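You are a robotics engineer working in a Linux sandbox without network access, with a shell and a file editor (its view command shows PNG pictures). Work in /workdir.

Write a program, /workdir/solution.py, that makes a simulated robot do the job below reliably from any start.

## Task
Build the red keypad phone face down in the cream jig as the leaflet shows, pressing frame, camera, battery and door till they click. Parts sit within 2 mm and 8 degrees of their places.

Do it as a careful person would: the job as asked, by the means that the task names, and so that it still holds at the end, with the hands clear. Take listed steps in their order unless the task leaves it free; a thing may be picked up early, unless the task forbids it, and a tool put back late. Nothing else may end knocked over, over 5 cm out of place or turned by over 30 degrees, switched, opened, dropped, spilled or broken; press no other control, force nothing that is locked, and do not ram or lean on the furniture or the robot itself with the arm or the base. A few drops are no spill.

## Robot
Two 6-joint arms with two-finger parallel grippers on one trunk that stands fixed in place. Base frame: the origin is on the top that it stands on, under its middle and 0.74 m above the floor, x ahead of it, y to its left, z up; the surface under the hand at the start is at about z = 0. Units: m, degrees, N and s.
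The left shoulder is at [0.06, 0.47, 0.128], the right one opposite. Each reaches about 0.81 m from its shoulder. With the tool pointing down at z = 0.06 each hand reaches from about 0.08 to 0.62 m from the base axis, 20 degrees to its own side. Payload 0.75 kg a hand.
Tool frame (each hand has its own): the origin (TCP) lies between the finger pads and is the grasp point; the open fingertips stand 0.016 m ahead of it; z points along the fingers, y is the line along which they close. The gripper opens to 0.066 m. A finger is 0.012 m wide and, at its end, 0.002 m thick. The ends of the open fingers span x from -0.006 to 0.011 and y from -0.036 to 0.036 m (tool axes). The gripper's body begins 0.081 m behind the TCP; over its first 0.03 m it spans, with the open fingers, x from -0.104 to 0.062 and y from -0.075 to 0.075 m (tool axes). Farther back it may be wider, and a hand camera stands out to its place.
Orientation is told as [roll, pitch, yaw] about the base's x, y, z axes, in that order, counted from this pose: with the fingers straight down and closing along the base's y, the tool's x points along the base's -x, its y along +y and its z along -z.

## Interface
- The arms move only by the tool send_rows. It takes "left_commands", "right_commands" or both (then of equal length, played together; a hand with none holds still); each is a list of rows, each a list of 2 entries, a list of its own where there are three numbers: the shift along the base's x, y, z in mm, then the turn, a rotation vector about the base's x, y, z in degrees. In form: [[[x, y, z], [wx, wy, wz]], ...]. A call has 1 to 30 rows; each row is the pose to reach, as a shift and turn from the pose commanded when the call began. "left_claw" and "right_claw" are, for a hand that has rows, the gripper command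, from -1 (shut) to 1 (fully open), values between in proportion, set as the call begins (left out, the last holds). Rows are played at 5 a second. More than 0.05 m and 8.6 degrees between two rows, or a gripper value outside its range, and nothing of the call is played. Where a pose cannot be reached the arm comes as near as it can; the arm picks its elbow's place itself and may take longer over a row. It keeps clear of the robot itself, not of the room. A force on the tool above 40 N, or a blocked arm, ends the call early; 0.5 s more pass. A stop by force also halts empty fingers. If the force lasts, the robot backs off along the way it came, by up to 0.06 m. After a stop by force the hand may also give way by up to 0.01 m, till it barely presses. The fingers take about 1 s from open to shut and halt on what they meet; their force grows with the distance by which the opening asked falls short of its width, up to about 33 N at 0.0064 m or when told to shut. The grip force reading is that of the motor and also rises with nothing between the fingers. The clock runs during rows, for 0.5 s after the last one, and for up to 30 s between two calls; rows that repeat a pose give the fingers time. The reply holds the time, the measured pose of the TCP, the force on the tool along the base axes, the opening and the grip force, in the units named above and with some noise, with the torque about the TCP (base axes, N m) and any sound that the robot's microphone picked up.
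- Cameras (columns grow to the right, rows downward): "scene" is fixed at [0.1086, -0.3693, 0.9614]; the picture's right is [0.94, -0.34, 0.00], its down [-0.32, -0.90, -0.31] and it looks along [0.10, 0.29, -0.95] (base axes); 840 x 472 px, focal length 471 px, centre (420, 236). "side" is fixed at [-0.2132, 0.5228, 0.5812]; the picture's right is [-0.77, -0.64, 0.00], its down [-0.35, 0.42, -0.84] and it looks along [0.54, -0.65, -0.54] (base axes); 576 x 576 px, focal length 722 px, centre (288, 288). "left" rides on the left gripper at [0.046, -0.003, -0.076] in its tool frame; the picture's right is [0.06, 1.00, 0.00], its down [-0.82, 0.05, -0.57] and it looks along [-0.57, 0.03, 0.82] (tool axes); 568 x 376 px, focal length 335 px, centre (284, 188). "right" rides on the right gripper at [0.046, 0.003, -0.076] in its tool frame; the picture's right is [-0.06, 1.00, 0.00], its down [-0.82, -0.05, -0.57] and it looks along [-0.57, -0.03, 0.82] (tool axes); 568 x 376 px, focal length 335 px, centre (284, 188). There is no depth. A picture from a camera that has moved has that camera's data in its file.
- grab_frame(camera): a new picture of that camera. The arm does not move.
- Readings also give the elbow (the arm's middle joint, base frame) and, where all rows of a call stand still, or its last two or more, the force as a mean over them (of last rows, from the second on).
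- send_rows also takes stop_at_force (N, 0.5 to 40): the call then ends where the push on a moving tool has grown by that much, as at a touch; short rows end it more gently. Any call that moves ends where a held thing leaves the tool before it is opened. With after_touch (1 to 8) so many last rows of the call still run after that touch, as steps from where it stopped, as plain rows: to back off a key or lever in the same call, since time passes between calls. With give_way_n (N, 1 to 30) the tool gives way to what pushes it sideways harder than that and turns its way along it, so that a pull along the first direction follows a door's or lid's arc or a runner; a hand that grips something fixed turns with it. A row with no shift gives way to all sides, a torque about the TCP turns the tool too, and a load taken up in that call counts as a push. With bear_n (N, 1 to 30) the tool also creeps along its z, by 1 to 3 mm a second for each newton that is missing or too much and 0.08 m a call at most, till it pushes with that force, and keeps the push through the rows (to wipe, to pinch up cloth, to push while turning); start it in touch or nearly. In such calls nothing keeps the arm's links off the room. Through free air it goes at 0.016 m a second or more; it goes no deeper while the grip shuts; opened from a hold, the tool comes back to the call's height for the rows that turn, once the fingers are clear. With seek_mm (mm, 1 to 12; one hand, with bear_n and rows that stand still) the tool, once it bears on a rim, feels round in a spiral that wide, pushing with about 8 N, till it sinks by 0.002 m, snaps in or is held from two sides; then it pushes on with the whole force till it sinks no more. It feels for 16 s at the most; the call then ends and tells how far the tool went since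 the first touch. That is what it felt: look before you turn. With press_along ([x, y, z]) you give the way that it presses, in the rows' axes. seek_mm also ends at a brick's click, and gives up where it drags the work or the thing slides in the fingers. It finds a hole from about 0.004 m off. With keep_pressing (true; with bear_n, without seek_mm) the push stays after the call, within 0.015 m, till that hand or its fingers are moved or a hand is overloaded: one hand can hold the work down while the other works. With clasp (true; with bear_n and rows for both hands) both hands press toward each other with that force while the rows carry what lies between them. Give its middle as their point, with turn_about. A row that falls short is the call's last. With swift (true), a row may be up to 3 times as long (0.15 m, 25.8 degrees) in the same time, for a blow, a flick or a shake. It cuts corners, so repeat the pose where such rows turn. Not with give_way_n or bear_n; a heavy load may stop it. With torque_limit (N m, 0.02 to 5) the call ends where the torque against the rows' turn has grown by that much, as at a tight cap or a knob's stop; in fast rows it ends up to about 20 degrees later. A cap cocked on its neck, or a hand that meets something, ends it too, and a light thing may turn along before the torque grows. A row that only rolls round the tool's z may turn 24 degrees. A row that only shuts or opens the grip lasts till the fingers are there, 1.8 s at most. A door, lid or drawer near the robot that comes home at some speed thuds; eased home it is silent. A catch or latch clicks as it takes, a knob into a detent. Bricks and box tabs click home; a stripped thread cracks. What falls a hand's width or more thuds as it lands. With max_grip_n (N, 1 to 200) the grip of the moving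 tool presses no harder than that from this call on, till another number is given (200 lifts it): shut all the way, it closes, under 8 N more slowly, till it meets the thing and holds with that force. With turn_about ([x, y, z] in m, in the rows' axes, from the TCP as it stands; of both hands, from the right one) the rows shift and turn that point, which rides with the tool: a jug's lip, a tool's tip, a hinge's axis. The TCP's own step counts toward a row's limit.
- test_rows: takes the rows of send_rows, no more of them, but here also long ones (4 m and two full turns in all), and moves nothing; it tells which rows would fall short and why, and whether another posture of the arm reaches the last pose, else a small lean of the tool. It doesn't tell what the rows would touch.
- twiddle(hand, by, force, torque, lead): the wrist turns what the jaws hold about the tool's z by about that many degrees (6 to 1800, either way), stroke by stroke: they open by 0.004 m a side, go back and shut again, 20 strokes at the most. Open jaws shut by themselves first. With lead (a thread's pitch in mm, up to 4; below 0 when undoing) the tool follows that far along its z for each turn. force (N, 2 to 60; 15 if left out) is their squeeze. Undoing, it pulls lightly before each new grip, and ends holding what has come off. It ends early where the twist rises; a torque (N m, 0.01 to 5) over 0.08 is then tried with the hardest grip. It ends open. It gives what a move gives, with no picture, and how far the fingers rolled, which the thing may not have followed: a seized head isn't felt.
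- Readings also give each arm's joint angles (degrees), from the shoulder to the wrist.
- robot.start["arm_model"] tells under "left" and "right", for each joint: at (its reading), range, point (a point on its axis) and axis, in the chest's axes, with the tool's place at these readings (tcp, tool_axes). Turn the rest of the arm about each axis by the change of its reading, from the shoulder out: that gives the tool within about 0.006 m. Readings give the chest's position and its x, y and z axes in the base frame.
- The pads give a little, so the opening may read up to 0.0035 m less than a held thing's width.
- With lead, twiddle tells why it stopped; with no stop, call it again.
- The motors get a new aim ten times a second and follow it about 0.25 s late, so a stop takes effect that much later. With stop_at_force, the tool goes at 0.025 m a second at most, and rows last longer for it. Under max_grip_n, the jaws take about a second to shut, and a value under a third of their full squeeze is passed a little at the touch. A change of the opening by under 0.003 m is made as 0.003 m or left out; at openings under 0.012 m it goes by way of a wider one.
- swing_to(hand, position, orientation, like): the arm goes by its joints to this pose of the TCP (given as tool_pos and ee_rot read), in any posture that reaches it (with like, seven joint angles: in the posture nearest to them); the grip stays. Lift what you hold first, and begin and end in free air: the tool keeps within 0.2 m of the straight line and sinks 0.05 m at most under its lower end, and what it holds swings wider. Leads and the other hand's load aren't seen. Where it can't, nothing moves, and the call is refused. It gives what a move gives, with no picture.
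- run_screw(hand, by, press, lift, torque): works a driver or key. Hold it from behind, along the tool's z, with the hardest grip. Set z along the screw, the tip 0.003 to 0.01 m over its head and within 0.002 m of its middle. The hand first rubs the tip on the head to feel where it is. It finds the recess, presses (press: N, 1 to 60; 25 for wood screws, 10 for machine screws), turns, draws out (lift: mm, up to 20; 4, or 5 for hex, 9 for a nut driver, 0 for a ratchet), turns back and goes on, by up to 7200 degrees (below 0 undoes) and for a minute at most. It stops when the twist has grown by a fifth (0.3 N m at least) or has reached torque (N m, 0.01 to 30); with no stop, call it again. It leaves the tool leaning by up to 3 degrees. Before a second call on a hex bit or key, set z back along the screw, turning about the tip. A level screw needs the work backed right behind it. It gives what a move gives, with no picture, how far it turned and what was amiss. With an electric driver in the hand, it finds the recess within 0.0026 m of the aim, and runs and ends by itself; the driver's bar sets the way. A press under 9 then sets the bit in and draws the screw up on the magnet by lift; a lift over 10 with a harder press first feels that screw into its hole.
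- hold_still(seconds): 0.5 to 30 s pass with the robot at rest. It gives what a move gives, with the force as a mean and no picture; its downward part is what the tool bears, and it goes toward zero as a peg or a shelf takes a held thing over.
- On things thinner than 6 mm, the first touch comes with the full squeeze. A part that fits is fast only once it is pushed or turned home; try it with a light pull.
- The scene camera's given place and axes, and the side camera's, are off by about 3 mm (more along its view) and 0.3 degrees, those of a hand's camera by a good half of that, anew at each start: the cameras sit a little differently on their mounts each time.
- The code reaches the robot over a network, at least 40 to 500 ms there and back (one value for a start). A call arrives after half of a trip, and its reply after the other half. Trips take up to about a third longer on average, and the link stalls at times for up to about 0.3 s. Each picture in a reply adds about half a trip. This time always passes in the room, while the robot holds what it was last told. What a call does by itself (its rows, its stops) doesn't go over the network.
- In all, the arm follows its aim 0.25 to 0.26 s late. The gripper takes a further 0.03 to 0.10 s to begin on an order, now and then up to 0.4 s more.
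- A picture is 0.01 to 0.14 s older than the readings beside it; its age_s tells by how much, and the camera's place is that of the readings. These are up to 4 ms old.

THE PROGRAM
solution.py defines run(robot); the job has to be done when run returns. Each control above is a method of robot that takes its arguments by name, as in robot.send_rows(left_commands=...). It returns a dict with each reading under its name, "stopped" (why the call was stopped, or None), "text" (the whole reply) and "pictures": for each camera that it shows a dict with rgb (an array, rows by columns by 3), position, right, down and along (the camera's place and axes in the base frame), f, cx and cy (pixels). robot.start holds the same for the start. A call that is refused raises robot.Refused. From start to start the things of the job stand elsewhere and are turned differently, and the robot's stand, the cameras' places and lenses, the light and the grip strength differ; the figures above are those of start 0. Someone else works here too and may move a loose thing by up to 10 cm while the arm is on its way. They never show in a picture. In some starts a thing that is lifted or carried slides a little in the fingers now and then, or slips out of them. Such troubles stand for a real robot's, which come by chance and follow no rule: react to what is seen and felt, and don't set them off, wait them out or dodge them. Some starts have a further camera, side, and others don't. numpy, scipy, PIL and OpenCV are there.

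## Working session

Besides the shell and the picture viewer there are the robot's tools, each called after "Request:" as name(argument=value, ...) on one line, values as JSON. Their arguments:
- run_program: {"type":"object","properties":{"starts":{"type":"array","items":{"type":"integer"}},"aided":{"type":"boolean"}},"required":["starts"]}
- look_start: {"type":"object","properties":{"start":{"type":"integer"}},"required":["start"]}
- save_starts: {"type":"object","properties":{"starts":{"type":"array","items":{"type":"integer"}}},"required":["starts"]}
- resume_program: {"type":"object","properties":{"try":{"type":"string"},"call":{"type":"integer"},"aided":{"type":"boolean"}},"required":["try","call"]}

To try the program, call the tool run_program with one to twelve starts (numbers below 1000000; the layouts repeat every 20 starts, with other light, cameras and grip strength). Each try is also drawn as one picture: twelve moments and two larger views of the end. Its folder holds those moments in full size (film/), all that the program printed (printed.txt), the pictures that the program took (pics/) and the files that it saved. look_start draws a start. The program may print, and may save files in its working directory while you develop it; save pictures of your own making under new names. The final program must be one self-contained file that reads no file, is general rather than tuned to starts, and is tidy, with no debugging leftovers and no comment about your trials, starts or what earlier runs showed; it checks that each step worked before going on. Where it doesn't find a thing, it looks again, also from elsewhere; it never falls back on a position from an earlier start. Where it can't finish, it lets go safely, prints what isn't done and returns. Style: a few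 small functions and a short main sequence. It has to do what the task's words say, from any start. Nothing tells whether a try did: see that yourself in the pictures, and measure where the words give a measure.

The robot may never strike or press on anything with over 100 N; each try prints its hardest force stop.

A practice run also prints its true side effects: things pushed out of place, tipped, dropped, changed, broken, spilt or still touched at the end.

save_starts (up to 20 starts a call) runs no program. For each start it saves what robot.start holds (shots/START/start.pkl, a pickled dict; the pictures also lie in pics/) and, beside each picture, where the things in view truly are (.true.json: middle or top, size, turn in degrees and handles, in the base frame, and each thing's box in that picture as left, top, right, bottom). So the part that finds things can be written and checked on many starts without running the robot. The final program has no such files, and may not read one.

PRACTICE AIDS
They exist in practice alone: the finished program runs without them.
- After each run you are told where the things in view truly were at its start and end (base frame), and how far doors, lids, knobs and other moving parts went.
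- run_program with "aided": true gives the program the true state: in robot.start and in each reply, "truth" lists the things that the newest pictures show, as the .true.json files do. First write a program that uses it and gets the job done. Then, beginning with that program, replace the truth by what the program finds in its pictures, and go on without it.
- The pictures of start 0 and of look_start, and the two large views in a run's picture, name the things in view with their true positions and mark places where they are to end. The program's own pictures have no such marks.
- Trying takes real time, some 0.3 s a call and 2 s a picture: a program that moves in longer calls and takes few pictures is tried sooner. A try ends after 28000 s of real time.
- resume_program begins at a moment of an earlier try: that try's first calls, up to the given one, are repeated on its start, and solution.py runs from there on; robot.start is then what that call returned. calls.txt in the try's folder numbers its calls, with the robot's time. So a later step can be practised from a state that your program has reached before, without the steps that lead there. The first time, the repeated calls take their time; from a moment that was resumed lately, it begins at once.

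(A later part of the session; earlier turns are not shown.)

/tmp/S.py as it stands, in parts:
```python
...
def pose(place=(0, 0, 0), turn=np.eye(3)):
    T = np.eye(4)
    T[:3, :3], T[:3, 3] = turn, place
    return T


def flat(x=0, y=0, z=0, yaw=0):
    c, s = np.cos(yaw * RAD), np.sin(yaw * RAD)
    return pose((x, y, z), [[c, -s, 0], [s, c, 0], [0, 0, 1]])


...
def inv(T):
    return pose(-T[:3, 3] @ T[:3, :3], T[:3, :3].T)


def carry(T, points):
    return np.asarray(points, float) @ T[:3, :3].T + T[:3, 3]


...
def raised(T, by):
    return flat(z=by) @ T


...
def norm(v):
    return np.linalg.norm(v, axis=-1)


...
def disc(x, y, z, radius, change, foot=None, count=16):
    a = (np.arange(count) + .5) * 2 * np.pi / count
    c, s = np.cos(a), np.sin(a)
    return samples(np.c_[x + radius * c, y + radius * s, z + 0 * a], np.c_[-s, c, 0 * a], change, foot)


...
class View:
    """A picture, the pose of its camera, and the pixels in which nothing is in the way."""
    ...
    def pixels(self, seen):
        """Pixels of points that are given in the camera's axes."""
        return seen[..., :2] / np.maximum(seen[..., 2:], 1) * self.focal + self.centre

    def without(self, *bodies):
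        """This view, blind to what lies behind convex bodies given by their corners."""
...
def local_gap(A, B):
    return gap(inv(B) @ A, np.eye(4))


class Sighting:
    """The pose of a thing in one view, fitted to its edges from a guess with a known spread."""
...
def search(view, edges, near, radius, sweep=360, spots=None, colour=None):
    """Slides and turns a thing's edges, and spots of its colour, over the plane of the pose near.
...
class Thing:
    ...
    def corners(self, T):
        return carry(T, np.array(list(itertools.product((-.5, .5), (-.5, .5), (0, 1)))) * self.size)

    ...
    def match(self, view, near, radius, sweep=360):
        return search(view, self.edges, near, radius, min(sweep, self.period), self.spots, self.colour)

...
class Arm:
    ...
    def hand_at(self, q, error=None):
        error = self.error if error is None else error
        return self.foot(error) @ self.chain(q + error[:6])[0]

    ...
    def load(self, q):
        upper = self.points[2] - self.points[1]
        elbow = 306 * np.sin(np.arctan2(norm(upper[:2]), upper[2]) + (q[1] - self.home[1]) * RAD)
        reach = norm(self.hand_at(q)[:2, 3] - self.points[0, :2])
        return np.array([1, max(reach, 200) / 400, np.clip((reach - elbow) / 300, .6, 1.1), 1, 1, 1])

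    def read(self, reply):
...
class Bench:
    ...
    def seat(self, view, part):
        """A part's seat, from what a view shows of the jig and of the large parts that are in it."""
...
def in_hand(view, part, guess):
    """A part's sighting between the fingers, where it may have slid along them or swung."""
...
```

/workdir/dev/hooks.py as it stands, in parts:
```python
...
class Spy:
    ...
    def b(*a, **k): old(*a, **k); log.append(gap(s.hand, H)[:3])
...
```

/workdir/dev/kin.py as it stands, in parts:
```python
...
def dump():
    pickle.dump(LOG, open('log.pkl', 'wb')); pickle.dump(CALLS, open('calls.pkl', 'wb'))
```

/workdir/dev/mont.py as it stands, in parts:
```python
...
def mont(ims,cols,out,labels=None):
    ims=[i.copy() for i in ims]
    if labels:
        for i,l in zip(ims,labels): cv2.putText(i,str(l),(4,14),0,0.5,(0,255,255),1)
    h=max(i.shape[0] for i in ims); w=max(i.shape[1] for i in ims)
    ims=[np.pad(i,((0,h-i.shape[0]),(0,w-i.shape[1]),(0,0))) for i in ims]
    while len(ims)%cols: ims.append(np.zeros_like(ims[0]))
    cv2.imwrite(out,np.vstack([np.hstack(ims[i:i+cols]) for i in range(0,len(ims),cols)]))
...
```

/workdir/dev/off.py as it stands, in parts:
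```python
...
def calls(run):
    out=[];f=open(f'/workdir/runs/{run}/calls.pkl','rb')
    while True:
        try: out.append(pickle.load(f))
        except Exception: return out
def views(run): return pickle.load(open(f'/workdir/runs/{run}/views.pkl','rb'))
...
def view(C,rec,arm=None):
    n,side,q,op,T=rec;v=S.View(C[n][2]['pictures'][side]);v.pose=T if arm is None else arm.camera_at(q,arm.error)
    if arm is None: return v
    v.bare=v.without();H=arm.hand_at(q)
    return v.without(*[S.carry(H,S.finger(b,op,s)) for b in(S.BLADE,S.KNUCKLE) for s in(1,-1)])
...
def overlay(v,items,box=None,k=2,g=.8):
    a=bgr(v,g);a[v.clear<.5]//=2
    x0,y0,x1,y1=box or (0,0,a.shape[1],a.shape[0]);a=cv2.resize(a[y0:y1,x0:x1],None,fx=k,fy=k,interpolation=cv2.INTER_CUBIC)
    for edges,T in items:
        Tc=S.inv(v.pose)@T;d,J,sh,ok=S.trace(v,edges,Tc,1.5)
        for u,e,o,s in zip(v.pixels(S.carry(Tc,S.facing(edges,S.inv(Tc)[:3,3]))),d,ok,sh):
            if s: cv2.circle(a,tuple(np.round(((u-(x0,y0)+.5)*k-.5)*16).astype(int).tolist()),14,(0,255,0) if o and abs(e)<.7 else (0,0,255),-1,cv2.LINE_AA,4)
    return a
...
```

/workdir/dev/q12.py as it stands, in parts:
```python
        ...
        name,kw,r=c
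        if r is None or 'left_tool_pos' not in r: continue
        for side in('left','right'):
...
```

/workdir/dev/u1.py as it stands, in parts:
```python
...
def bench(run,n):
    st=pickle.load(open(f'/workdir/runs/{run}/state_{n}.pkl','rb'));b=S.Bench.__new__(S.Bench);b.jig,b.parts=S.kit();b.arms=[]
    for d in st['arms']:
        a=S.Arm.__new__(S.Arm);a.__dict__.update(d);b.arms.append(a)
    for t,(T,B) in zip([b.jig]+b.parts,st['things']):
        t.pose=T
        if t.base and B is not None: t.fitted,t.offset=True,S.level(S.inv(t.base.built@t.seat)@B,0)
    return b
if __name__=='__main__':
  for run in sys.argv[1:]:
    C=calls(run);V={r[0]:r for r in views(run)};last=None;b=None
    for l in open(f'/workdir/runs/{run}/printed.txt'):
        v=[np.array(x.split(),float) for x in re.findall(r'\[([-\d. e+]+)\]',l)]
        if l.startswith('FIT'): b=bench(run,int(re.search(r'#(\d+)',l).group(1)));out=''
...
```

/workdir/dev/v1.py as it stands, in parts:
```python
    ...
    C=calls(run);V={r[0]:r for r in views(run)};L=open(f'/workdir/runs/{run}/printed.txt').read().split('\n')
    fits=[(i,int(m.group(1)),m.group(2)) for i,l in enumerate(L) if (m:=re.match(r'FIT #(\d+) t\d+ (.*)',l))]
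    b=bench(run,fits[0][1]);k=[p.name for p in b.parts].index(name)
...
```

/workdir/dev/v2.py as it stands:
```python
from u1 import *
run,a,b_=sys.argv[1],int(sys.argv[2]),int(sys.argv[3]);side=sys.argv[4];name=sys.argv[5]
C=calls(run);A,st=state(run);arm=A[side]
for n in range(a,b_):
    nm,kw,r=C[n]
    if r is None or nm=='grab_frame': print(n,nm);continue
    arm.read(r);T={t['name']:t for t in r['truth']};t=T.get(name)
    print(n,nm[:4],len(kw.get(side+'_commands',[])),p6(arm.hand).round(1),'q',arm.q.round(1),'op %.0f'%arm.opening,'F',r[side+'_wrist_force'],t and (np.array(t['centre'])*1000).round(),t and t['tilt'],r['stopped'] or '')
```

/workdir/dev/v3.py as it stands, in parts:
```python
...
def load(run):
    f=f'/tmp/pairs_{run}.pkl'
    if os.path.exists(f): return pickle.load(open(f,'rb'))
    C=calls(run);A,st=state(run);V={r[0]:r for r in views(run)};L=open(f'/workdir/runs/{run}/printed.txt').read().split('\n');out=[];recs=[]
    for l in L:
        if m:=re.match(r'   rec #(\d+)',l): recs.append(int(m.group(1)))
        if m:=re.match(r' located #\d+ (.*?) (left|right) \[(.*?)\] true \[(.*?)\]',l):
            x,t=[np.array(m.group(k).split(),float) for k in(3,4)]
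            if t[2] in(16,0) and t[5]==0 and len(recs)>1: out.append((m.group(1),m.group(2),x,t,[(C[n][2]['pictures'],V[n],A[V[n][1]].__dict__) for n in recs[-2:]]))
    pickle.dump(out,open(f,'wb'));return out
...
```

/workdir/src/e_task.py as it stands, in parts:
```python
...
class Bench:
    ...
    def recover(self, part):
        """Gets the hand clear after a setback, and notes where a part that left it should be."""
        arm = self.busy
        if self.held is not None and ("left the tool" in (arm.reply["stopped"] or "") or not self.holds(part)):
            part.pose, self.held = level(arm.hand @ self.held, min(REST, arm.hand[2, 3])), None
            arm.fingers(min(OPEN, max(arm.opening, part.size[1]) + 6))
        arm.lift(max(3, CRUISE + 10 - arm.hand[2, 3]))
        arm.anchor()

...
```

```bash
cd /workdir/dev; python v2.py 047_start63 309 330 right "camera module" | cut -c1-170; cat > v4.py <<'E'
# all slips
from u1 import *
for f in sorted(glob.glob('/workdir/runs/0[34]*/printed.txt')):
    run=f.split('/')[3];L=open(f).read().split('\n')
    if not any('left the tool' in l for l in L): continue
    C=calls(run);base=0
    for i,l in enumerate(L):
        if l.startswith(' located'): name=re.match(r' located #\d+ (.*?) (left|right)',l).group(1)
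        if l.startswith(' picked'): n0=int(re.search(r'#(\d+)',l).group(1))
        if l.startswith('   ! #') and 'left the tool' in l:
            n=int(re.search(r'#(\d+)',l).group(1))
            if n>=len(C): continue
            side='left' if 'left hand' in l else 'right';P=lambda k:np.array(C[k][2][side+'_tool_pos'])*1000
            t=next((C[k][2] for k in range(n+1,n+3) if C[k][2] and C[k][2].get('truth')),None)
            nxt=next((x[x.index('true'):] for x in L[i:i+12] if 'true [' in x),'')
            print(run,name[:10],'calls after lift',n-n0,'row',re.search(r'row (\d+)',l).group(1),'of',len(C[n][1][side+'_commands']),'dt %.1f'%(C[n][2]['t']-C[n0-1][2]['t']),'dist %.0f z %.0f'%(S.norm((P(n)-P(n0))[:2]),P(n)[2]-16),nxt)
E
python v4.py
```

```text
309 send 4 [ 141.8 -369.5   16.8   -0.1   20.8   82.3] q [ 63.1 -12.4 148.4  -5.7  61.5 -15.3] op 26 F [1.2, 1.6, -1.5] [ 148. -367.   19.] 0 
310 send 1 [ 141.4 -369.7   16.9   -0.1   20.8   82.2] q [ 63.1 -12.4 148.4  -5.6  61.6 -15.3] op 8 F [-0.8, -1.0, -0.3] [ 148. -367.   19.] 0 
311 send 3 [ 141.3 -370.5   29.7   -0.3   20.8   81.6] q [ 63.1 -15.  147.4  -5.5  65.1 -15.2] op 8 F [-0.1, 0.1, -4.4] [ 148. -367.   32.] 0 
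312 send 12 [ 255.  -139.4   34.7   -0.1   21.    89.5] q [ 64.8  26.5  90.1  -6.8  80.3 -22.7] op 8 F [0.2, -0.9, 1.3] [ 258. -135.   36.] 0 
313 grab_frame
314 send 5 [ 253.8 -140.2   51.     0.2   21.2   89.5] q [ 64.8  25.2  88.9  -6.6  83.1 -23.1] op 8 F [0.0, 0.2, -3.8] [ 257. -135.   52.] 0 
315 swin 0 [ 253.9 -140.    51.2    0.2   21.2   89.5] q [ 64.9  25.2  88.9  -6.6  83.1 -23.1] op 8 F [0.3, 0.0, -3.6] [ 257. -135.   53.] 0 
316 send 2 [ 258.4 -139.8   35.2   -0.    20.9   89.1] q [ 64.3  26.6  89.7  -6.7  80.5 -22.8] op 8 F [-0.6, 0.8, 2.0] [ 261. -135.   37.] 0 
317 grab_frame
318 send 5 [ 257.9 -141.    51.    -0.1   21.1   88.7] q [ 64.3  25.2  88.7  -6.7  83.  -22.9] op 8 F [0.2, 0.5, -3.8] [ 261. -136.   52.] 0 
319 swin 0 [ 258.  -140.9   51.3   -0.1   21.    88.7] q [ 64.3  25.2  88.7  -6.7  83.  -22.9] op 8 F [-0.5, -0.2, -2.6] [ 261. -136.   53.] 0 
320 send 11 [ 141.7 -370.9   25.    -0.1   20.6   81.9] q [ 62.7 -14.3 147.9  -5.5  63.7 -15.7] op 8 F [-1.1, 1.1, 2.0] [ 148. -368.   27.] 0 
321 send 5 [ 142.4 -368.8   19.3   -0.2   20.4   81.8] q [ 62.8 -13.  148.1  -5.5  62.  -15.2] op 8 F [1.4, -0.8, 1.0] [ 149. -366.   21.] 0 
322 send 4 [ 141.7 -368.6   18.2   -0.2   20.6   81.8] q [ 63.1 -12.6 148.1  -5.5  61.8 -15. ] op 8 F [0.5, 1.5, -0.2] [ 148. -365.   20.] 0 
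323 send 4 [ 141.6 -369.3   18.6   -0.2   20.9   81.8] q [ 63.1 -12.6 148.1  -5.5  62.1 -15. ] op 8 F [1.1, 2.0, -1.8] [ 148. -366.   21.] 0 
324 send 1 [ 141.6 -368.9   18.4   -0.    20.7   82.2] q [ 63.1 -12.6 148.1  -5.5  61.9 -15.4] op 17 F [0.3, 2.9, -2.1] [ 148. -366.   19.] 0 
325 send 5 [ 141.6 -369.4   40.2   -0.2   20.7   81.8] q [ 63.1 -16.7 146.2  -5.3  67.9 -15.8] op 17 F [-0.9, -0.6, -3.9] [ 148. -366.   19.] 0 
326 send 10 [ 135.5 -389.1   48.1   10.7   21.8   69.5] q [ 45.5 -17.1 145.9   3.3  73.1 -23.3] op 66 F [-2.3, 0.2, -2.2] [ 148. -366.   19.] 0 
327 swin 0 [ 134.6 -389.5   47.5   12.8   21.7   68.1] q [ 42.8 -16.5 145.9   4.8  73.3 -24.9] op 66 F [2.8, 0.4, -1.5] [ 148. -366.   19.] 0 stopped (right hand): the ar
328 grab_frame
329 send 10 [ 148.6 -351.3   33.7  -17.5   29.8   96. ] q [ 86.9  -8.2 146.  -21.6  68.3  -0.8] op 31 F [0.2, 1.8, 1.0] [ 148. -366.   19.] 0 
030_start8 circuit bo calls after lift 47 row 5 of 5 dt 69.5 dist 310 z 30 true [394. 123.  16.  19. -92.   0.]
039_start12 battery calls after lift 1 row 10 of 12 dt 4.6 dist 245 z 44 true [ 261. -124.    0.   19.  -80.   19.]
039_start12 battery calls after lift 72 row 5 of 5 dt 176.2 dist 256 z 37 true [ 261. -124.    0.   19.  -80.   19.]
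039_start12 battery calls after lift 93 row 5 of 5 dt 217.4 dist 250 z 36 true [ 261. -124.    0.   19.  -80.   19.]
039_start3 middle fra calls after lift 1 row 16 of 22 dt 5.9 dist 123 z 45 true [ 193.  -92.    0.   28. -125.   11.]
042_start12 circuit bo calls after lift 1 row 10 of 11 dt 4.7 dist 238 z 40 true [259.  -9.  -1.  20. -37.  15.]
042_start3 middle fra calls after lift 1 row 9 of 22 dt 4.8 dist 57 z 50 true [ 141. -102.    0.    9.  175.    0.]
044_start22 keymat calls after lift 1 row 12 of 12 dt 4.9 dist 241 z 20 true [257.  33.  14.  20. -90.   3.]
044_start22 circuit bo calls after lift 1 row 5 of 12 dt 4.0 dist 107 z 50 true [457. 190.  16.  19. -89.   0.]
044_start22 SIM card calls after lift 1 row 11 of 13 dt 4.8 dist 285 z 41 true [ 264. -111.    0.    1. -125.  180.]
044_start33 front hous calls after lift 1 row 11 of 12 dt 5.0 dist 257 z 38 true [203.  30.   0.  20. -90.  15.]
045_start40 front hous calls after lift 1 row 7 of 10 dt 4.1 dist 148 z 47 true [237.  88.  14.  24. -93.   1.]
047_start50 circuit bo calls after lift 1 row 11 of 11 dt 4.1 dist 233 z 25 true [311.  24.   0.  16. -90.  19.]
047_start50 circuit bo calls after lift 1 row 6 of 7 dt 3.4 dist 93 z 37 
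047_start52 middle fra calls after lift 1 row 6 of 7 dt 3.5 dist 98 z 39 true [231. -86.  12.  32. -91.   9.]
047_start55 front hous calls after lift -440 row 3 of 3 dt -648.7 dist 203 z 31 true [193. 190.  16.  23. -85.   0.]
047_start56 SIM card calls after lift 3 row 4 of 5 dt 5.7 dist 278 z 28 true [257. -40.  21.  23. -89.   5.]
047_start56 battery calls after lift 1 row 10 of 13 dt 5.4 dist 257 z 42 true [ 322. -145.    0.   13.  164.   12.]
```

```bash
cd /workdir/dev; cat > v5.py <<'E'
from u1 import *
run='047_start63';C=calls(run);b=bench(run,296);V={r[0]:r for r in views(run)};p=b.parts[7];arm=b.arms[1];ims=[]
for n,h in ((313,[-0.04,0,-1,0,20.82,180]),(338,[-0.42,0,-1.05,0,20.82,180])):
    rec=V[n];v=view(C,rec,arm);T=arm.hand_at(rec[2])@S.pose(h[:3],Rotation.from_euler('xyz',h[3:],degrees=True).as_matrix())
    s=S.in_hand(v,p,T);print(s.score,s.shown,S.local_gap(s.pose,T))
    u=v.pixels(S.carry(S.inv(v.pose),T[:3,3])).astype(int);box=(u[0]-50,u[1]-50,u[0]+50,u[1]+50)
    ims+=[overlay(v.bare,[],box,4,.6),overlay(v,[(p.edges,T)],box,4,.6)]
mont(ims,4,'a.png')
E
python v5.py
```

```text
0.0 1.0 [ 0.  0. -0.  0.  0. -0.]
0.5833333333333334 1.0 [-0.13  0.06  0.03 -0.05  0.    0.  ]
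```

View /workdir/dev/a.png

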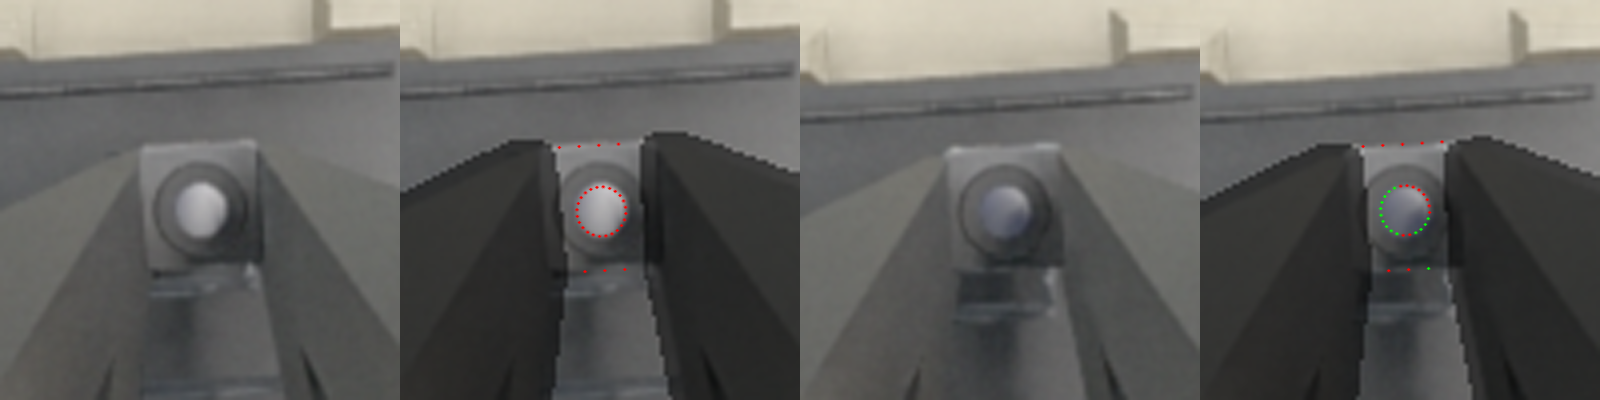

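```bash
cd /workdir/dev; cat > v6.py <<'E'
# all logged views of a part: (kind, view crop, pose)
from u1 import *
import os
def gather(name,pat='04[3457]*'):
    f=f'/tmp/all_{name}.pkl'
    if os.path.exists(f): return pickle.load(open(f,'rb'))
    out=[]
    for pf in sorted(glob.glob(f'/workdir/runs/{pat}/views.pkl')):
        run=pf.split('/')[3];C=calls(run);V={r[0]:r for r in views(run)};L=open(f'/workdir/runs/{run}/printed.txt').read().split('\n')
        fits=[(i,int(m.group(1)),m.group(2)) for i,l in enumerate(L) if (m:=re.match(r'FIT #(\d+) t\d+ (.*)',l))]
        b=bench(run,fits[0][1]);k=[p.name for p in b.parts].index(name)
        if len(fits)<k: continue
        b=bench(run,fits[k-1][1]);p=b.parts[k];go=False;first=True;click=False
        def add(kind,n,T):
            rec=V[n];arm=b.busy=[a for a in b.arms if a.side==rec[1]][0];v=view(C,rec,arm);H=arm.hand_at(rec[2])
            if kind=='hand': T=H@T
            if kind=='seat': T=S.raised(b.seat(v.without(p.corners(arm.jig@p.built)),p),0 if click else p.click)
            del v.bare;v.image=v.image.astype('f2');out.append((run,n,kind,v.__dict__,T))
        E=lambda x:S.pose(x[:3],Rotation.from_euler('xyz',x[3:],degrees=True).as_matrix())
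        for l in L[fits[k-1][0]:fits[k][0] if len(fits)>k else None]:
            v=[np.array(x.split(),float) for x in re.findall(r'\[([-\d. e+]+)\]',l)];click|='snap' in l
            n=(m:=re.search(r'#(\d+)',l)) and int(m.group(1))
            if l.startswith('   rec') and v and not go: add('post',n,E(v[0]))
            if l.startswith(' picked'): go=True;h=v[0];n1=min(x for x in V if x>n)
            if l.startswith('Setback') and 'between' in l and first: add('hand',n1,E(h));first=False
            if l.startswith('   aim') and first: add('hand',n,E(v[0]));first=False
            if l.startswith(' inspect') and go and 'inf' not in l: add('seat',n,None)
    pickle.dump(out,open(f,'wb'));return out
def mk(d):
    v=S.View.__new__(S.View);v.__dict__.update(d);v.image=v.image.astype('f4');return v
if __name__=='__main__':
  A=gather('camera');print(len(A))
  for ch in ((1,.7,-1.7),(.5,.2,-1),(.3,.1,-1),(0,0,-1),(-.3,-.5,-1)):
    E=S.disc(0,0,6,1.76,ch,count=24);R={}
    for run,n,kind,d,T in A:
        s=S.Sighting(mk(d),E,T,(1,1,.3,.2,.2,.2),(4,3,2,1.5));R.setdefault(kind,[]).append((s.score,*S.local_gap(s.pose,T)[:2]))
    print(ch,*('%s %s med %.2f sd %.2f |'%(k,np.sort(np.array(r)[:,0])[:5],np.median(np.array(r)[:,0]),np.array(r)[:,1:].std()) for k,r in R.items()))
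E
python v6.py
```

```text
157
(1, 0.7, -1.7) post [0.42 0.42 0.42 0.46 0.54] med 1.00 sd 0.04 | hand [0.   0.62 0.75 0.79 0.83] med 0.90 sd 0.03 | seat [0.88 0.92 0.92 0.96 0.96] med 1.00 sd 0.18 |
(0.5, 0.2, -1) post [0.21 0.29 0.38 0.46 0.46] med 0.96 sd 0.17 | hand [0.71 0.75 0.75 0.75 0.79] med 0.92 sd 0.08 | seat [0.92 0.96 0.96 0.96 0.96] med 1.00 sd 0.18 |
(0.3, 0.1, -1) post [0.33 0.33 0.33 0.46 0.46] med 0.88 sd 0.26 | hand [0.67 0.67 0.71 0.71 0.75] med 0.88 sd 0.10 | seat [0.79 0.83 0.88 0.88 0.88] med 1.00 sd 0.18 |
(0, 0, -1) post [0.12 0.42 0.46 0.46 0.46] med 0.79 sd 0.37 | hand [0.54 0.58 0.58 0.67 0.71] med 0.81 sd 0.12 | seat [0.71 0.75 0.79 0.79 0.83] med 1.00 sd 0.18 |
(-0.3, -0.5, -1) post [0.29 0.29 0.38 0.38 0.42] med 0.67 sd 0.44 | hand [0.46 0.54 0.58 0.58 0.62] med 0.75 sd 0.15 | seat [0.62 0.67 0.71 0.71 0.71] med 0.96 sd 0.19 |
```

```bash
cd /workdir/dev; cat y1.py; grep -h "^DROP" ../runs/*/printed.txt | sed -E 's/DROP #[0-9]+ (.*) f .*true \[(.*)\]/\1|\2/' | awk -F'|' '{n=split($2,a," "); c[$1]++; t=a[n]+0; if(t>60) f[$1]=f[$1]" "t; else if(t>5) l[$1]++} END{for(k in c) print k, c[k], "leaning", l[k]+0, "flipped", f[k]}'
```

```text
# deliberate drops during the carry
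VERB=1
RNG=np.random.default_rng(); DROPPED=set(); SHARE=.6
_place=Bench.place
def place(s,p):
    if p.name in DROPPED or RNG.uniform()>SHARE: DROPPED.add(p.name); return _place(s,p)
    DROPPED.add(p.name); arm=s.busy
    goal=raised(s.over(p, arm.jig @ p.base.built @ p.seat), 10)
    a,b=[arm.joints(raised(T,max(0,CRUISE-T[2,3]))) for T in (arm.hand,goal)]
    f=RNG.uniform(.05,1); L=norm(gap(arm.hand,goal)[:2])
    arm.drive(a,a+f*(b-a)); H=arm.hand
    arm.fingers(min(OPEN,arm.opening+5))
    arm.drive(a+min(1,f+RNG.uniform(10,40)/L)*(b-a)); arm.look()
    print('DROP #%d'%SPY.n,p.name,'f %.2f'%f,p6(H@s.held)[[0,1,2,5]],'true',tr(p.name))
    raise Setback('dropped on purpose')
Bench.place=place
_fit=Bench.fit
def fit(s,p):
    try: _fit(s,p)
    except Trouble as t:
        print('TROUBLE',t)
        if not p.long or p.name in('display','keymat','SIM card','battery'): p.fitted=True; p.offset=np.eye(4); s.held=None
        else: raise
Bench.fit=fit
after(Bench,'examine',lambda r,n0,s,p,lead: r or print('   examine failed #%d'%SPY.n,p6(lead)[[0,1,2,5]],'true',tr(p.name)))
after(Bench,'shove',lambda r,n0,s,p: print(' shoved #%d'%SPY.n,p6(p.pose)[[0,1,2,5]]))
_locate=Bench.locate
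def locate(s,p):
    global N0
    N0=SPY.n; return _locate(s,p)
Bench.locate=locate
_ex=Bench.examine
def examine(s,p,lead):
    if SPY.n-N0>70: raise Trouble('looked too long for the '+p.name)
    return _ex(s,p,lead)
Bench.examine=examine
battery 2 leaning 1 flipped 
camera 2 leaning 0 flipped 
display 3 leaning 1 flipped 
loudspeaker 2 leaning 0 flipped 
middle frame 2 leaning 1 flipped 
battery door 2 leaning 1 flipped 
earpiece 5 leaning 0 flipped 
SIM card 3 leaning 1 flipped 
microphone 3 leaning 0 flipped 
circuit board 3 leaning 3 flipped 
front housing 4 leaning 1 flipped 
vibration motor 3 leaning 0 flipped  180
keymat 5 leaning 4 flipped 
```

```bash
cd /workdir/dev; python - <<'E'
from u1 import *
C=calls('047_start50');T={}
for c in C[:60]:
    for t in (c[2] or {}).get('truth') or []: T.setdefault(t['name'],t)
for k in T:
    if 'rest' in k or 'jig' in k or 'mat' in k or 'leaflet' in k: print(T[k])
for rest,names in (('housing parts rest',('front housing','display module','rubber keymat','keypad circuit board')),('small parts rest',('earpiece','microphone','camera module','loudspeaker','vibration motor','sim card','keypad battery'))):
    R=S.flat(*np.array(T[rest]['centre'])*1000,T[rest]['yaw'])
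    print([(n,S.carry(S.inv(R),np.array(T[n]['centre'])*1000).round()[:2].tolist()) for n in names])
cv2.imwrite('a.png',cv2.resize(C[[i for i,c in enumerate(C) if c[0]=='grab_frame'][0]][2]['pictures']['scene']['rgb'][60:400,200:700,::-1],None,fx=2,fy=2,interpolation=cv2.INTER_CUBIC))
E
```

```text
{'name': 'rubber keymat', 'centre': [0.29, 0.237, 0.018], 'size': [0.04, 0.036, 0.003], 'yaw': -83.0, 'tilt': 0, 'foot_top_z': [0.016, 0.019]}
{'name': 'small parts rest', 'centre': [0.308, -0.176, 0.008], 'size': [0.15, 0.22, 0.016], 'yaw': -89.0, 'tilt': 0, 'foot_top_z': [0.0, 0.016]}
{'name': 'housing parts rest', 'centre': [0.296, 0.201, 0.008], 'size': [0.15, 0.22, 0.016], 'yaw': -83.0, 'tilt': 0, 'foot_top_z': [0.0, 0.016]}
{'name': 'keypad phone leaflet', 'centre': [0.585, 0.008, 0.133], 'size': [0.42, 0.193, 0.265], 'yaw': -93.0, 'tilt': 0, 'foot_top_z': [0.0, 0.265]}
[('front housing', [-1.0, -80.0]), ('display module', [39.0, -2.0]), ('rubber keymat', [-36.0, -2.0]), ('keypad circuit board', [1.0, 79.0])]
[('earpiece', [-50.0, -82.0]), ('microphone', [-0.0, -82.0]), ('camera module', [50.0, -82.0]), ('loudspeaker', [-50.0, -8.0]), ('vibration motor', [5.0, -8.0]), ('sim card', [55.0, -8.0]), ('keypad battery', [0.0, 70.0])]
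```

View /workdir/dev/a.png

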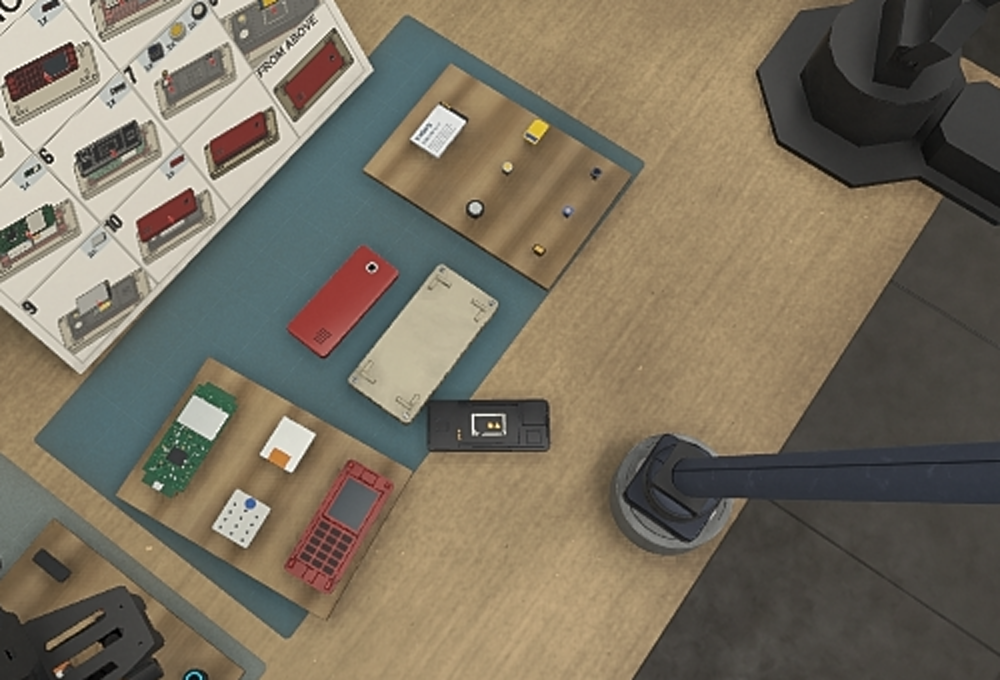

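```bash
cd /workdir; ls; wc -l src/*.py; cat src/a_geo.py src/b_vision.py
```

```text
dev
pics
runs
shots
solution.py
src
src_old1
src_old2
src_old3
src_old4
start0
  111 src/a_geo.py
  165 src/b_vision.py
  111 src/c_parts.py
  288 src/d_arm.py
  507 src/e_task.py
 1182 total
"""Builds the keypad phone in its jig.  Lengths are in mm, poses are 4 x 4 matrices."""
import contextlib
import copy
import functools
import itertools

import cv2
import numpy as np
from scipy.spatial.transform import Rotation

RAD = np.pi / 180


class Trouble(Exception):
    """A step that could not be done."""


class Setback(Exception):
    """Something went amiss that another attempt may mend."""


# ---------------------------------------------------------------- poses

def pose(place=(0, 0, 0), turn=np.eye(3)):
    T = np.eye(4)
    T[:3, :3], T[:3, 3] = turn, place
    return T


def flat(x=0, y=0, z=0, yaw=0):
    c, s = np.cos(yaw * RAD), np.sin(yaw * RAD)
    return pose((x, y, z), [[c, -s, 0], [s, c, 0], [0, 0, 1]])


def nudge(v):
    """Pose from a shift and a rotation vector in degrees."""
    return pose(v[:3], cv2.Rodrigues(np.array(v[3:6], float) * RAD)[0])


def gap(A, B):
    """Shift and rotation vector in degrees that lead from pose B to pose A."""
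    turn = Rotation.from_matrix(A[:3, :3] @ B[:3, :3].T).as_rotvec(degrees=True)
    return np.r_[A[:3, 3] - B[:3, 3], turn]


def inv(T):
    return pose(-T[:3, 3] @ T[:3, :3], T[:3, :3].T)


def carry(T, points):
    return np.asarray(points, float) @ T[:3, :3].T + T[:3, 3]


def heading(T):
    return np.arctan2(T[1, 0], T[0, 0]) / RAD


def raised(T, by):
    return flat(z=by) @ T


def wrap(angle, period=360):
    return (angle + period / 2) % period - period / 2


def norm(v):
    return np.linalg.norm(v, axis=-1)


# ---------------------------------------------------------------- edges of things
# An edge sample is a row: point, height of the point when its side faces the camera,
# direction along the edge (counter-clockwise), and the colour change from inside to outside.

LIGHTER, DARKER = (1, 1, 1), (-1, -1, -1)
FROM_RED, TO_RED, FROM_GOLD, FROM_BLUE = (-1, 1, .3), (1, -.5, -.5), (-.6, -1, .6), (1, .3, -.6)


def samples(points, directions, change, foot=None):
    change = np.tile(np.array(change) / norm(change), (len(points), 1))
    low = points[:, 2] if foot is None else np.full(len(points), foot)
    return np.c_[points, low, directions / norm(directions)[:, None], change]


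def line(a, b, change, foot=None, count=None):
    a, b = np.array(a, float), np.array(b, float)
    count = count or max(2, round(norm(b - a) / 1.6))
    steps = (np.arange(count)[:, None] + .5) / count
    return samples(a + (b - a) * steps, np.tile(b - a, (count, 1)), change, foot)


def disc(x, y, z, radius, change, foot=None, count=16):
    a = (np.arange(count) + .5) * 2 * np.pi / count
    c, s = np.cos(a), np.sin(a)
    return samples(np.c_[x + radius * c, y + radius * s, z + 0 * a], np.c_[-s, c, 0 * a], change, foot)


def panel(x, y, z, length, width, change, corner=.6, foot=None):
    a, b, c = length / 2, width / 2, corner
    sides = [((c - a, -b), (a - c, -b)), ((a, c - b), (a, b - c)), ((a - c, b), (c - a, b)), ((-a, b - c), (-a, c - b))]
    rows = [line((x + p[0], y + p[1], z), (x + q[0], y + q[1], z), change, foot) for p, q in sides]
    if corner > 3:
        ring = disc(x, y, z, corner, change, foot)
        ring[:, :2] += np.sign(ring[:, :2] - (x, y)) * (a - c, b - c)
        rows.append(ring)
    return np.vstack(rows)



def moved(edges, T):
    points = carry(T, edges[:, :3])
    return np.c_[points, edges[:, 3] + points[:, 2] - edges[:, 2], edges[:, 4:7] @ T[:3, :3].T, edges[:, 7:]]


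# ---------------------------------------------------------------- seeing

def camera_pose(picture):
    axes = np.transpose([picture["right"], picture["down"], picture["along"]])
    return pose(1000 * np.array(picture["position"]), Rotation.from_matrix(axes).as_matrix())


class View:
    """A picture, the pose of its camera, and the pixels in which nothing is in the way."""

    def __init__(self, picture):
        self.image = cv2.GaussianBlur(np.asarray(picture["rgb"], "f4") / 255, (0, 0), .5)
        self.focal, self.centre = picture["f"], np.array([picture["cx"], picture["cy"]]) - .5
        self.pose = camera_pose(picture)
        self.clear = np.zeros(self.image.shape[:2], "f4")
        self.clear[3:-3, 3:-3] = 1

    def pixels(self, seen):
        """Pixels of points that are given in the camera's axes."""
        return seen[..., :2] / np.maximum(seen[..., 2:], 1) * self.focal + self.centre

    def without(self, *bodies):
        """This view, blind to what lies behind convex bodies given by their corners."""
        view = copy.copy(self)
        view.clear = self.clear.copy()
        for corners in bodies:
            outline = cv2.convexHull(np.int32(np.round(self.pixels(carry(inv(self.pose), corners)))))
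            cv2.fillConvexPoly(view.clear, outline, 0)
            cv2.polylines(view.clear, [outline], True, 0, 5)
        return view


def lookup(image, pixels, how=cv2.INTER_CUBIC):
    return cv2.remap(image, np.float32(pixels), None, how)


def facing(edges, eye):
    """The edge points as they show from a place: a side that faces it shows its foot."""
    near = (eye[0] - edges[:, 0]) * edges[:, 5] > (eye[1] - edges[:, 1]) * edges[:, 4]
    return np.c_[edges[:, :2], np.where(near, edges[:, 3], edges[:, 2])]


def trace(view, edges, T, reach):
    """Looks across each edge of a thing at T, in the camera's axes, for its colour change.

    Gives the offsets in pixels, their slopes with the thing's pose, and which are shown and found."""
    points = facing(edges, inv(T)[:3, 3])
    seen = carry(T, points)
    at = view.pixels(seen)
    along = view.pixels(carry(T, points + .1 * edges[:, 4:7])) - at
    along /= norm(along)[:, None] + 1e-9
    across = along[:, ::-1] * (-1, 1)
    steps = np.arange(-reach - 1, reach + 1.01, .25)
    strip = at[:, None] + across[:, None] * steps[:, None]
    colours = sum(lookup(view.image, strip + k * along[:, None]) for k in (-.8, 0, .8)) / 3
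    level = np.einsum("nsc,nc->ns", colours, edges[:, 7:])
    rise = level[:, 4:] - level[:, :-4]
    a, b, c, steps = rise[:, :-2], rise[:, 1:-1], rise[:, 2:], steps[3:-3]
    merit = b * (b >= a) * (b > c) * np.exp(-(steps / reach) ** 2)
    best = np.arange(len(edges)), merit.argmax(1)
    offset = steps[best[1]] + np.clip((a - c)[best] / (2 * (a - 2 * b + c)[best] - 1e-9), -.5, .5) / 4
    shown = (lookup(view.clear, at[None], cv2.INTER_LINEAR)[0] > .99) & (seen[:, 2] > 20)
    slope = np.c_[across * view.focal, -np.sum(across * (at - view.centre), 1)] / seen[:, 2:] @ T[:3, :3]
    faint = np.clip(.05 * colours.mean((1, 2)), .006, .015)
    burnt = np.einsum("nsc,nc->ns", colours > .97, edges[:, 7:] ** 2)
    inside, outside = (burnt[best[0], np.clip(best[1] + k, 0, len(steps) + 5)] for k in (-2, 8))
    bloom, slope = .8 * (inside - outside), np.c_[slope, np.cross(points, slope) * RAD]    # glare swells a face
    blur = 1 + .6 * abs(bloom)
    return (offset - bloom) / blur, slope / blur[:, None], shown, shown & (merit[best] > faint)


def local_gap(A, B):
    return gap(inv(B) @ A, np.eye(4))


class Sighting:
    """The pose of a thing in one view, fitted to its edges from a guess with a known spread."""

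    def __init__(self, view, edges, guess, spread, reaches=(4, 3, 2, 1.5, 1.5)):
        start = T = inv(view.pose) @ guess
        prior = np.diag(1. / np.square(spread))
        for reach in reaches:
            offset, slope, shown, found = trace(view, edges, T, reach)
            step = np.zeros(6)
            for _ in range(5):
                weight = found / (1 + ((offset - slope @ step) / max(.5, .3 * reach)) ** 2) ** 2 * 4
                firm, pull = slope.T * weight @ slope, slope.T * weight @ offset
                step = np.linalg.solve(firm + prior, pull - prior @ local_gap(T, start))
            T = T @ nudge(step)
        self.seen, self.pose = T, view.pose @ T
        self.shown = shown.mean()
        self.score = np.sum(found & (abs(offset - slope @ step) < .7)) / max(shown.sum(), 16)
        ray = inv(T)[:3, 3] / np.ptp(edges[:, :2], axis=0).max()
        doubt = np.diag([.13, .13, .13, .08, .08, .04]) ** 2
        doubt[:3, :3] += np.outer(ray, ray) * .2 ** 2
        soften = np.linalg.inv(np.eye(6) + firm @ doubt)
        self.firm, self.pull = soften @ firm, soften @ (pull - firm @ step)


def adjust(sightings, predict, spread):
    """The unknowns, each about 0 within its spread, with which predict() best gives the sightings."""
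    def misses(x):
        return np.array([local_gap(T, s.seen) for T, s in zip(predict(x), sightings)])

    x, prior = np.zeros(len(spread)), np.diag(1. / np.square(spread))
    for _ in range(4):
        miss = misses(x)
        slopes = np.stack([(misses(x + d) - miss) / .01 for d in .01 * np.eye(len(x))], -1)
        firm = prior + sum(J.T @ s.firm @ J for J, s in zip(slopes, sightings))
        pull = sum(J.T @ (s.pull - s.firm @ m) for J, m, s in zip(slopes, miss, sightings))
        x = x + np.linalg.solve(firm, pull - prior @ x)
    return x


def likeness(view, pixels, colour):
    """1 at the pixels that are hidden or may show that colour in some light or under a sheen, less at the others."""
    due, shown = np.float32(np.log(np.add(colour, .04))), lookup(view.image, pixels, cv2.INTER_LINEAR)
    like = shown.max(-1) > .8
    for sheen in (0, np.maximum(0, shown.min(-1, keepdims=True) - min(colour))):
        off = np.log(shown - sheen + .04) - due
        bright = off.mean(-1, keepdims=True)
        like |= (abs(bright[..., 0]) < .9) & (norm(off - bright) < .15 + .35 * norm(due - due.mean()))
    return .2 + .8 * np.maximum(like, 1 - lookup(view.clear, pixels, cv2.INTER_LINEAR))


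def search(view, edges, near, radius, sweep=360, spots=None, colour=None):
    """Slides and turns a thing's edges, and spots of its colour, over the plane of the pose near.
    Gives the best score and pose."""
    size, level = norm(edges[:, :2]).max(), np.median(edges[:, 2])
    eye = (inv(near) @ view.pose)[:3, 3]
    cell = max(norm(eye) / view.focal, size / 45, radius / 250)
    count, rim = int(radius / cell), int(1.3 * size / cell) + 4
    axis = cell * np.arange(-count - rim, count + rim + 1)
    ground = np.stack([*np.meshgrid(axis, axis), np.full((len(axis),) * 2, level)], -1)
    at = view.pixels(carry(inv(view.pose) @ near, ground))
    blur = .5 * cell * view.focal / norm(eye)
    plan, clear = lookup(cv2.GaussianBlur(view.image, (0, 0), blur), at), lookup(view.clear, at, cv2.INTER_LINEAR)

    @functools.cache
    def response(change, way):
        shade = plan @ np.float32(change)
        gx, gy = cv2.Sobel(shade, -1, 1, 0, scale=1 / 8), cv2.Sobel(shade, -1, 0, 1, scale=1 / 8)
        steep = np.hypot(gx, gy) + 1e-6
        agree = (gx * float(np.cos(way * np.pi / 8)) + gy * float(np.sin(way * np.pi / 8))) / steep
        return cv2.GaussianBlur(agree * agree * agree * steep / (steep + .015) * clear, (0, 0), .6)

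    def window(image, point):
        u, v = np.int32(np.clip(np.round(point[:2] / cell), -rim, rim)) + rim
        return image[v:v + 2 * count + 1, u:u + 2 * count + 1]

    edges, like, best = edges[::len(edges) // 250 + 1], colour and likeness(view, at, colour), (-1, near)
    turns = int(sweep * RAD * size / cell / 1.5) + 1
    for yaw in sweep * ((np.arange(turns) + .5) / turns - .5):
        points = carry(flat(yaw=yaw), facing(edges, carry(flat(yaw=-yaw), eye)))
        points += (eye - points) * (level - points[:, 2:]) / (eye[2] - points[:, 2:])
        ways = np.round((np.arctan2(-edges[:, 4], edges[:, 5]) + yaw * RAD) * 8 / np.pi) % 16
        total = sum(window(response(tuple(c), way), point) for point, way, c in zip(points, ways, edges[:, 7:]))
        if colour:
            total *= sum(window(like, point) for point in carry(flat(yaw=yaw), spots)) / len(spots)
        _, top, _, (u, v) = cv2.minMaxLoc(total / len(edges))
        if top > best[0]:
            best = top, near @ flat(cell * (u - count), cell * (v - count), 0, yaw)
    return best
```

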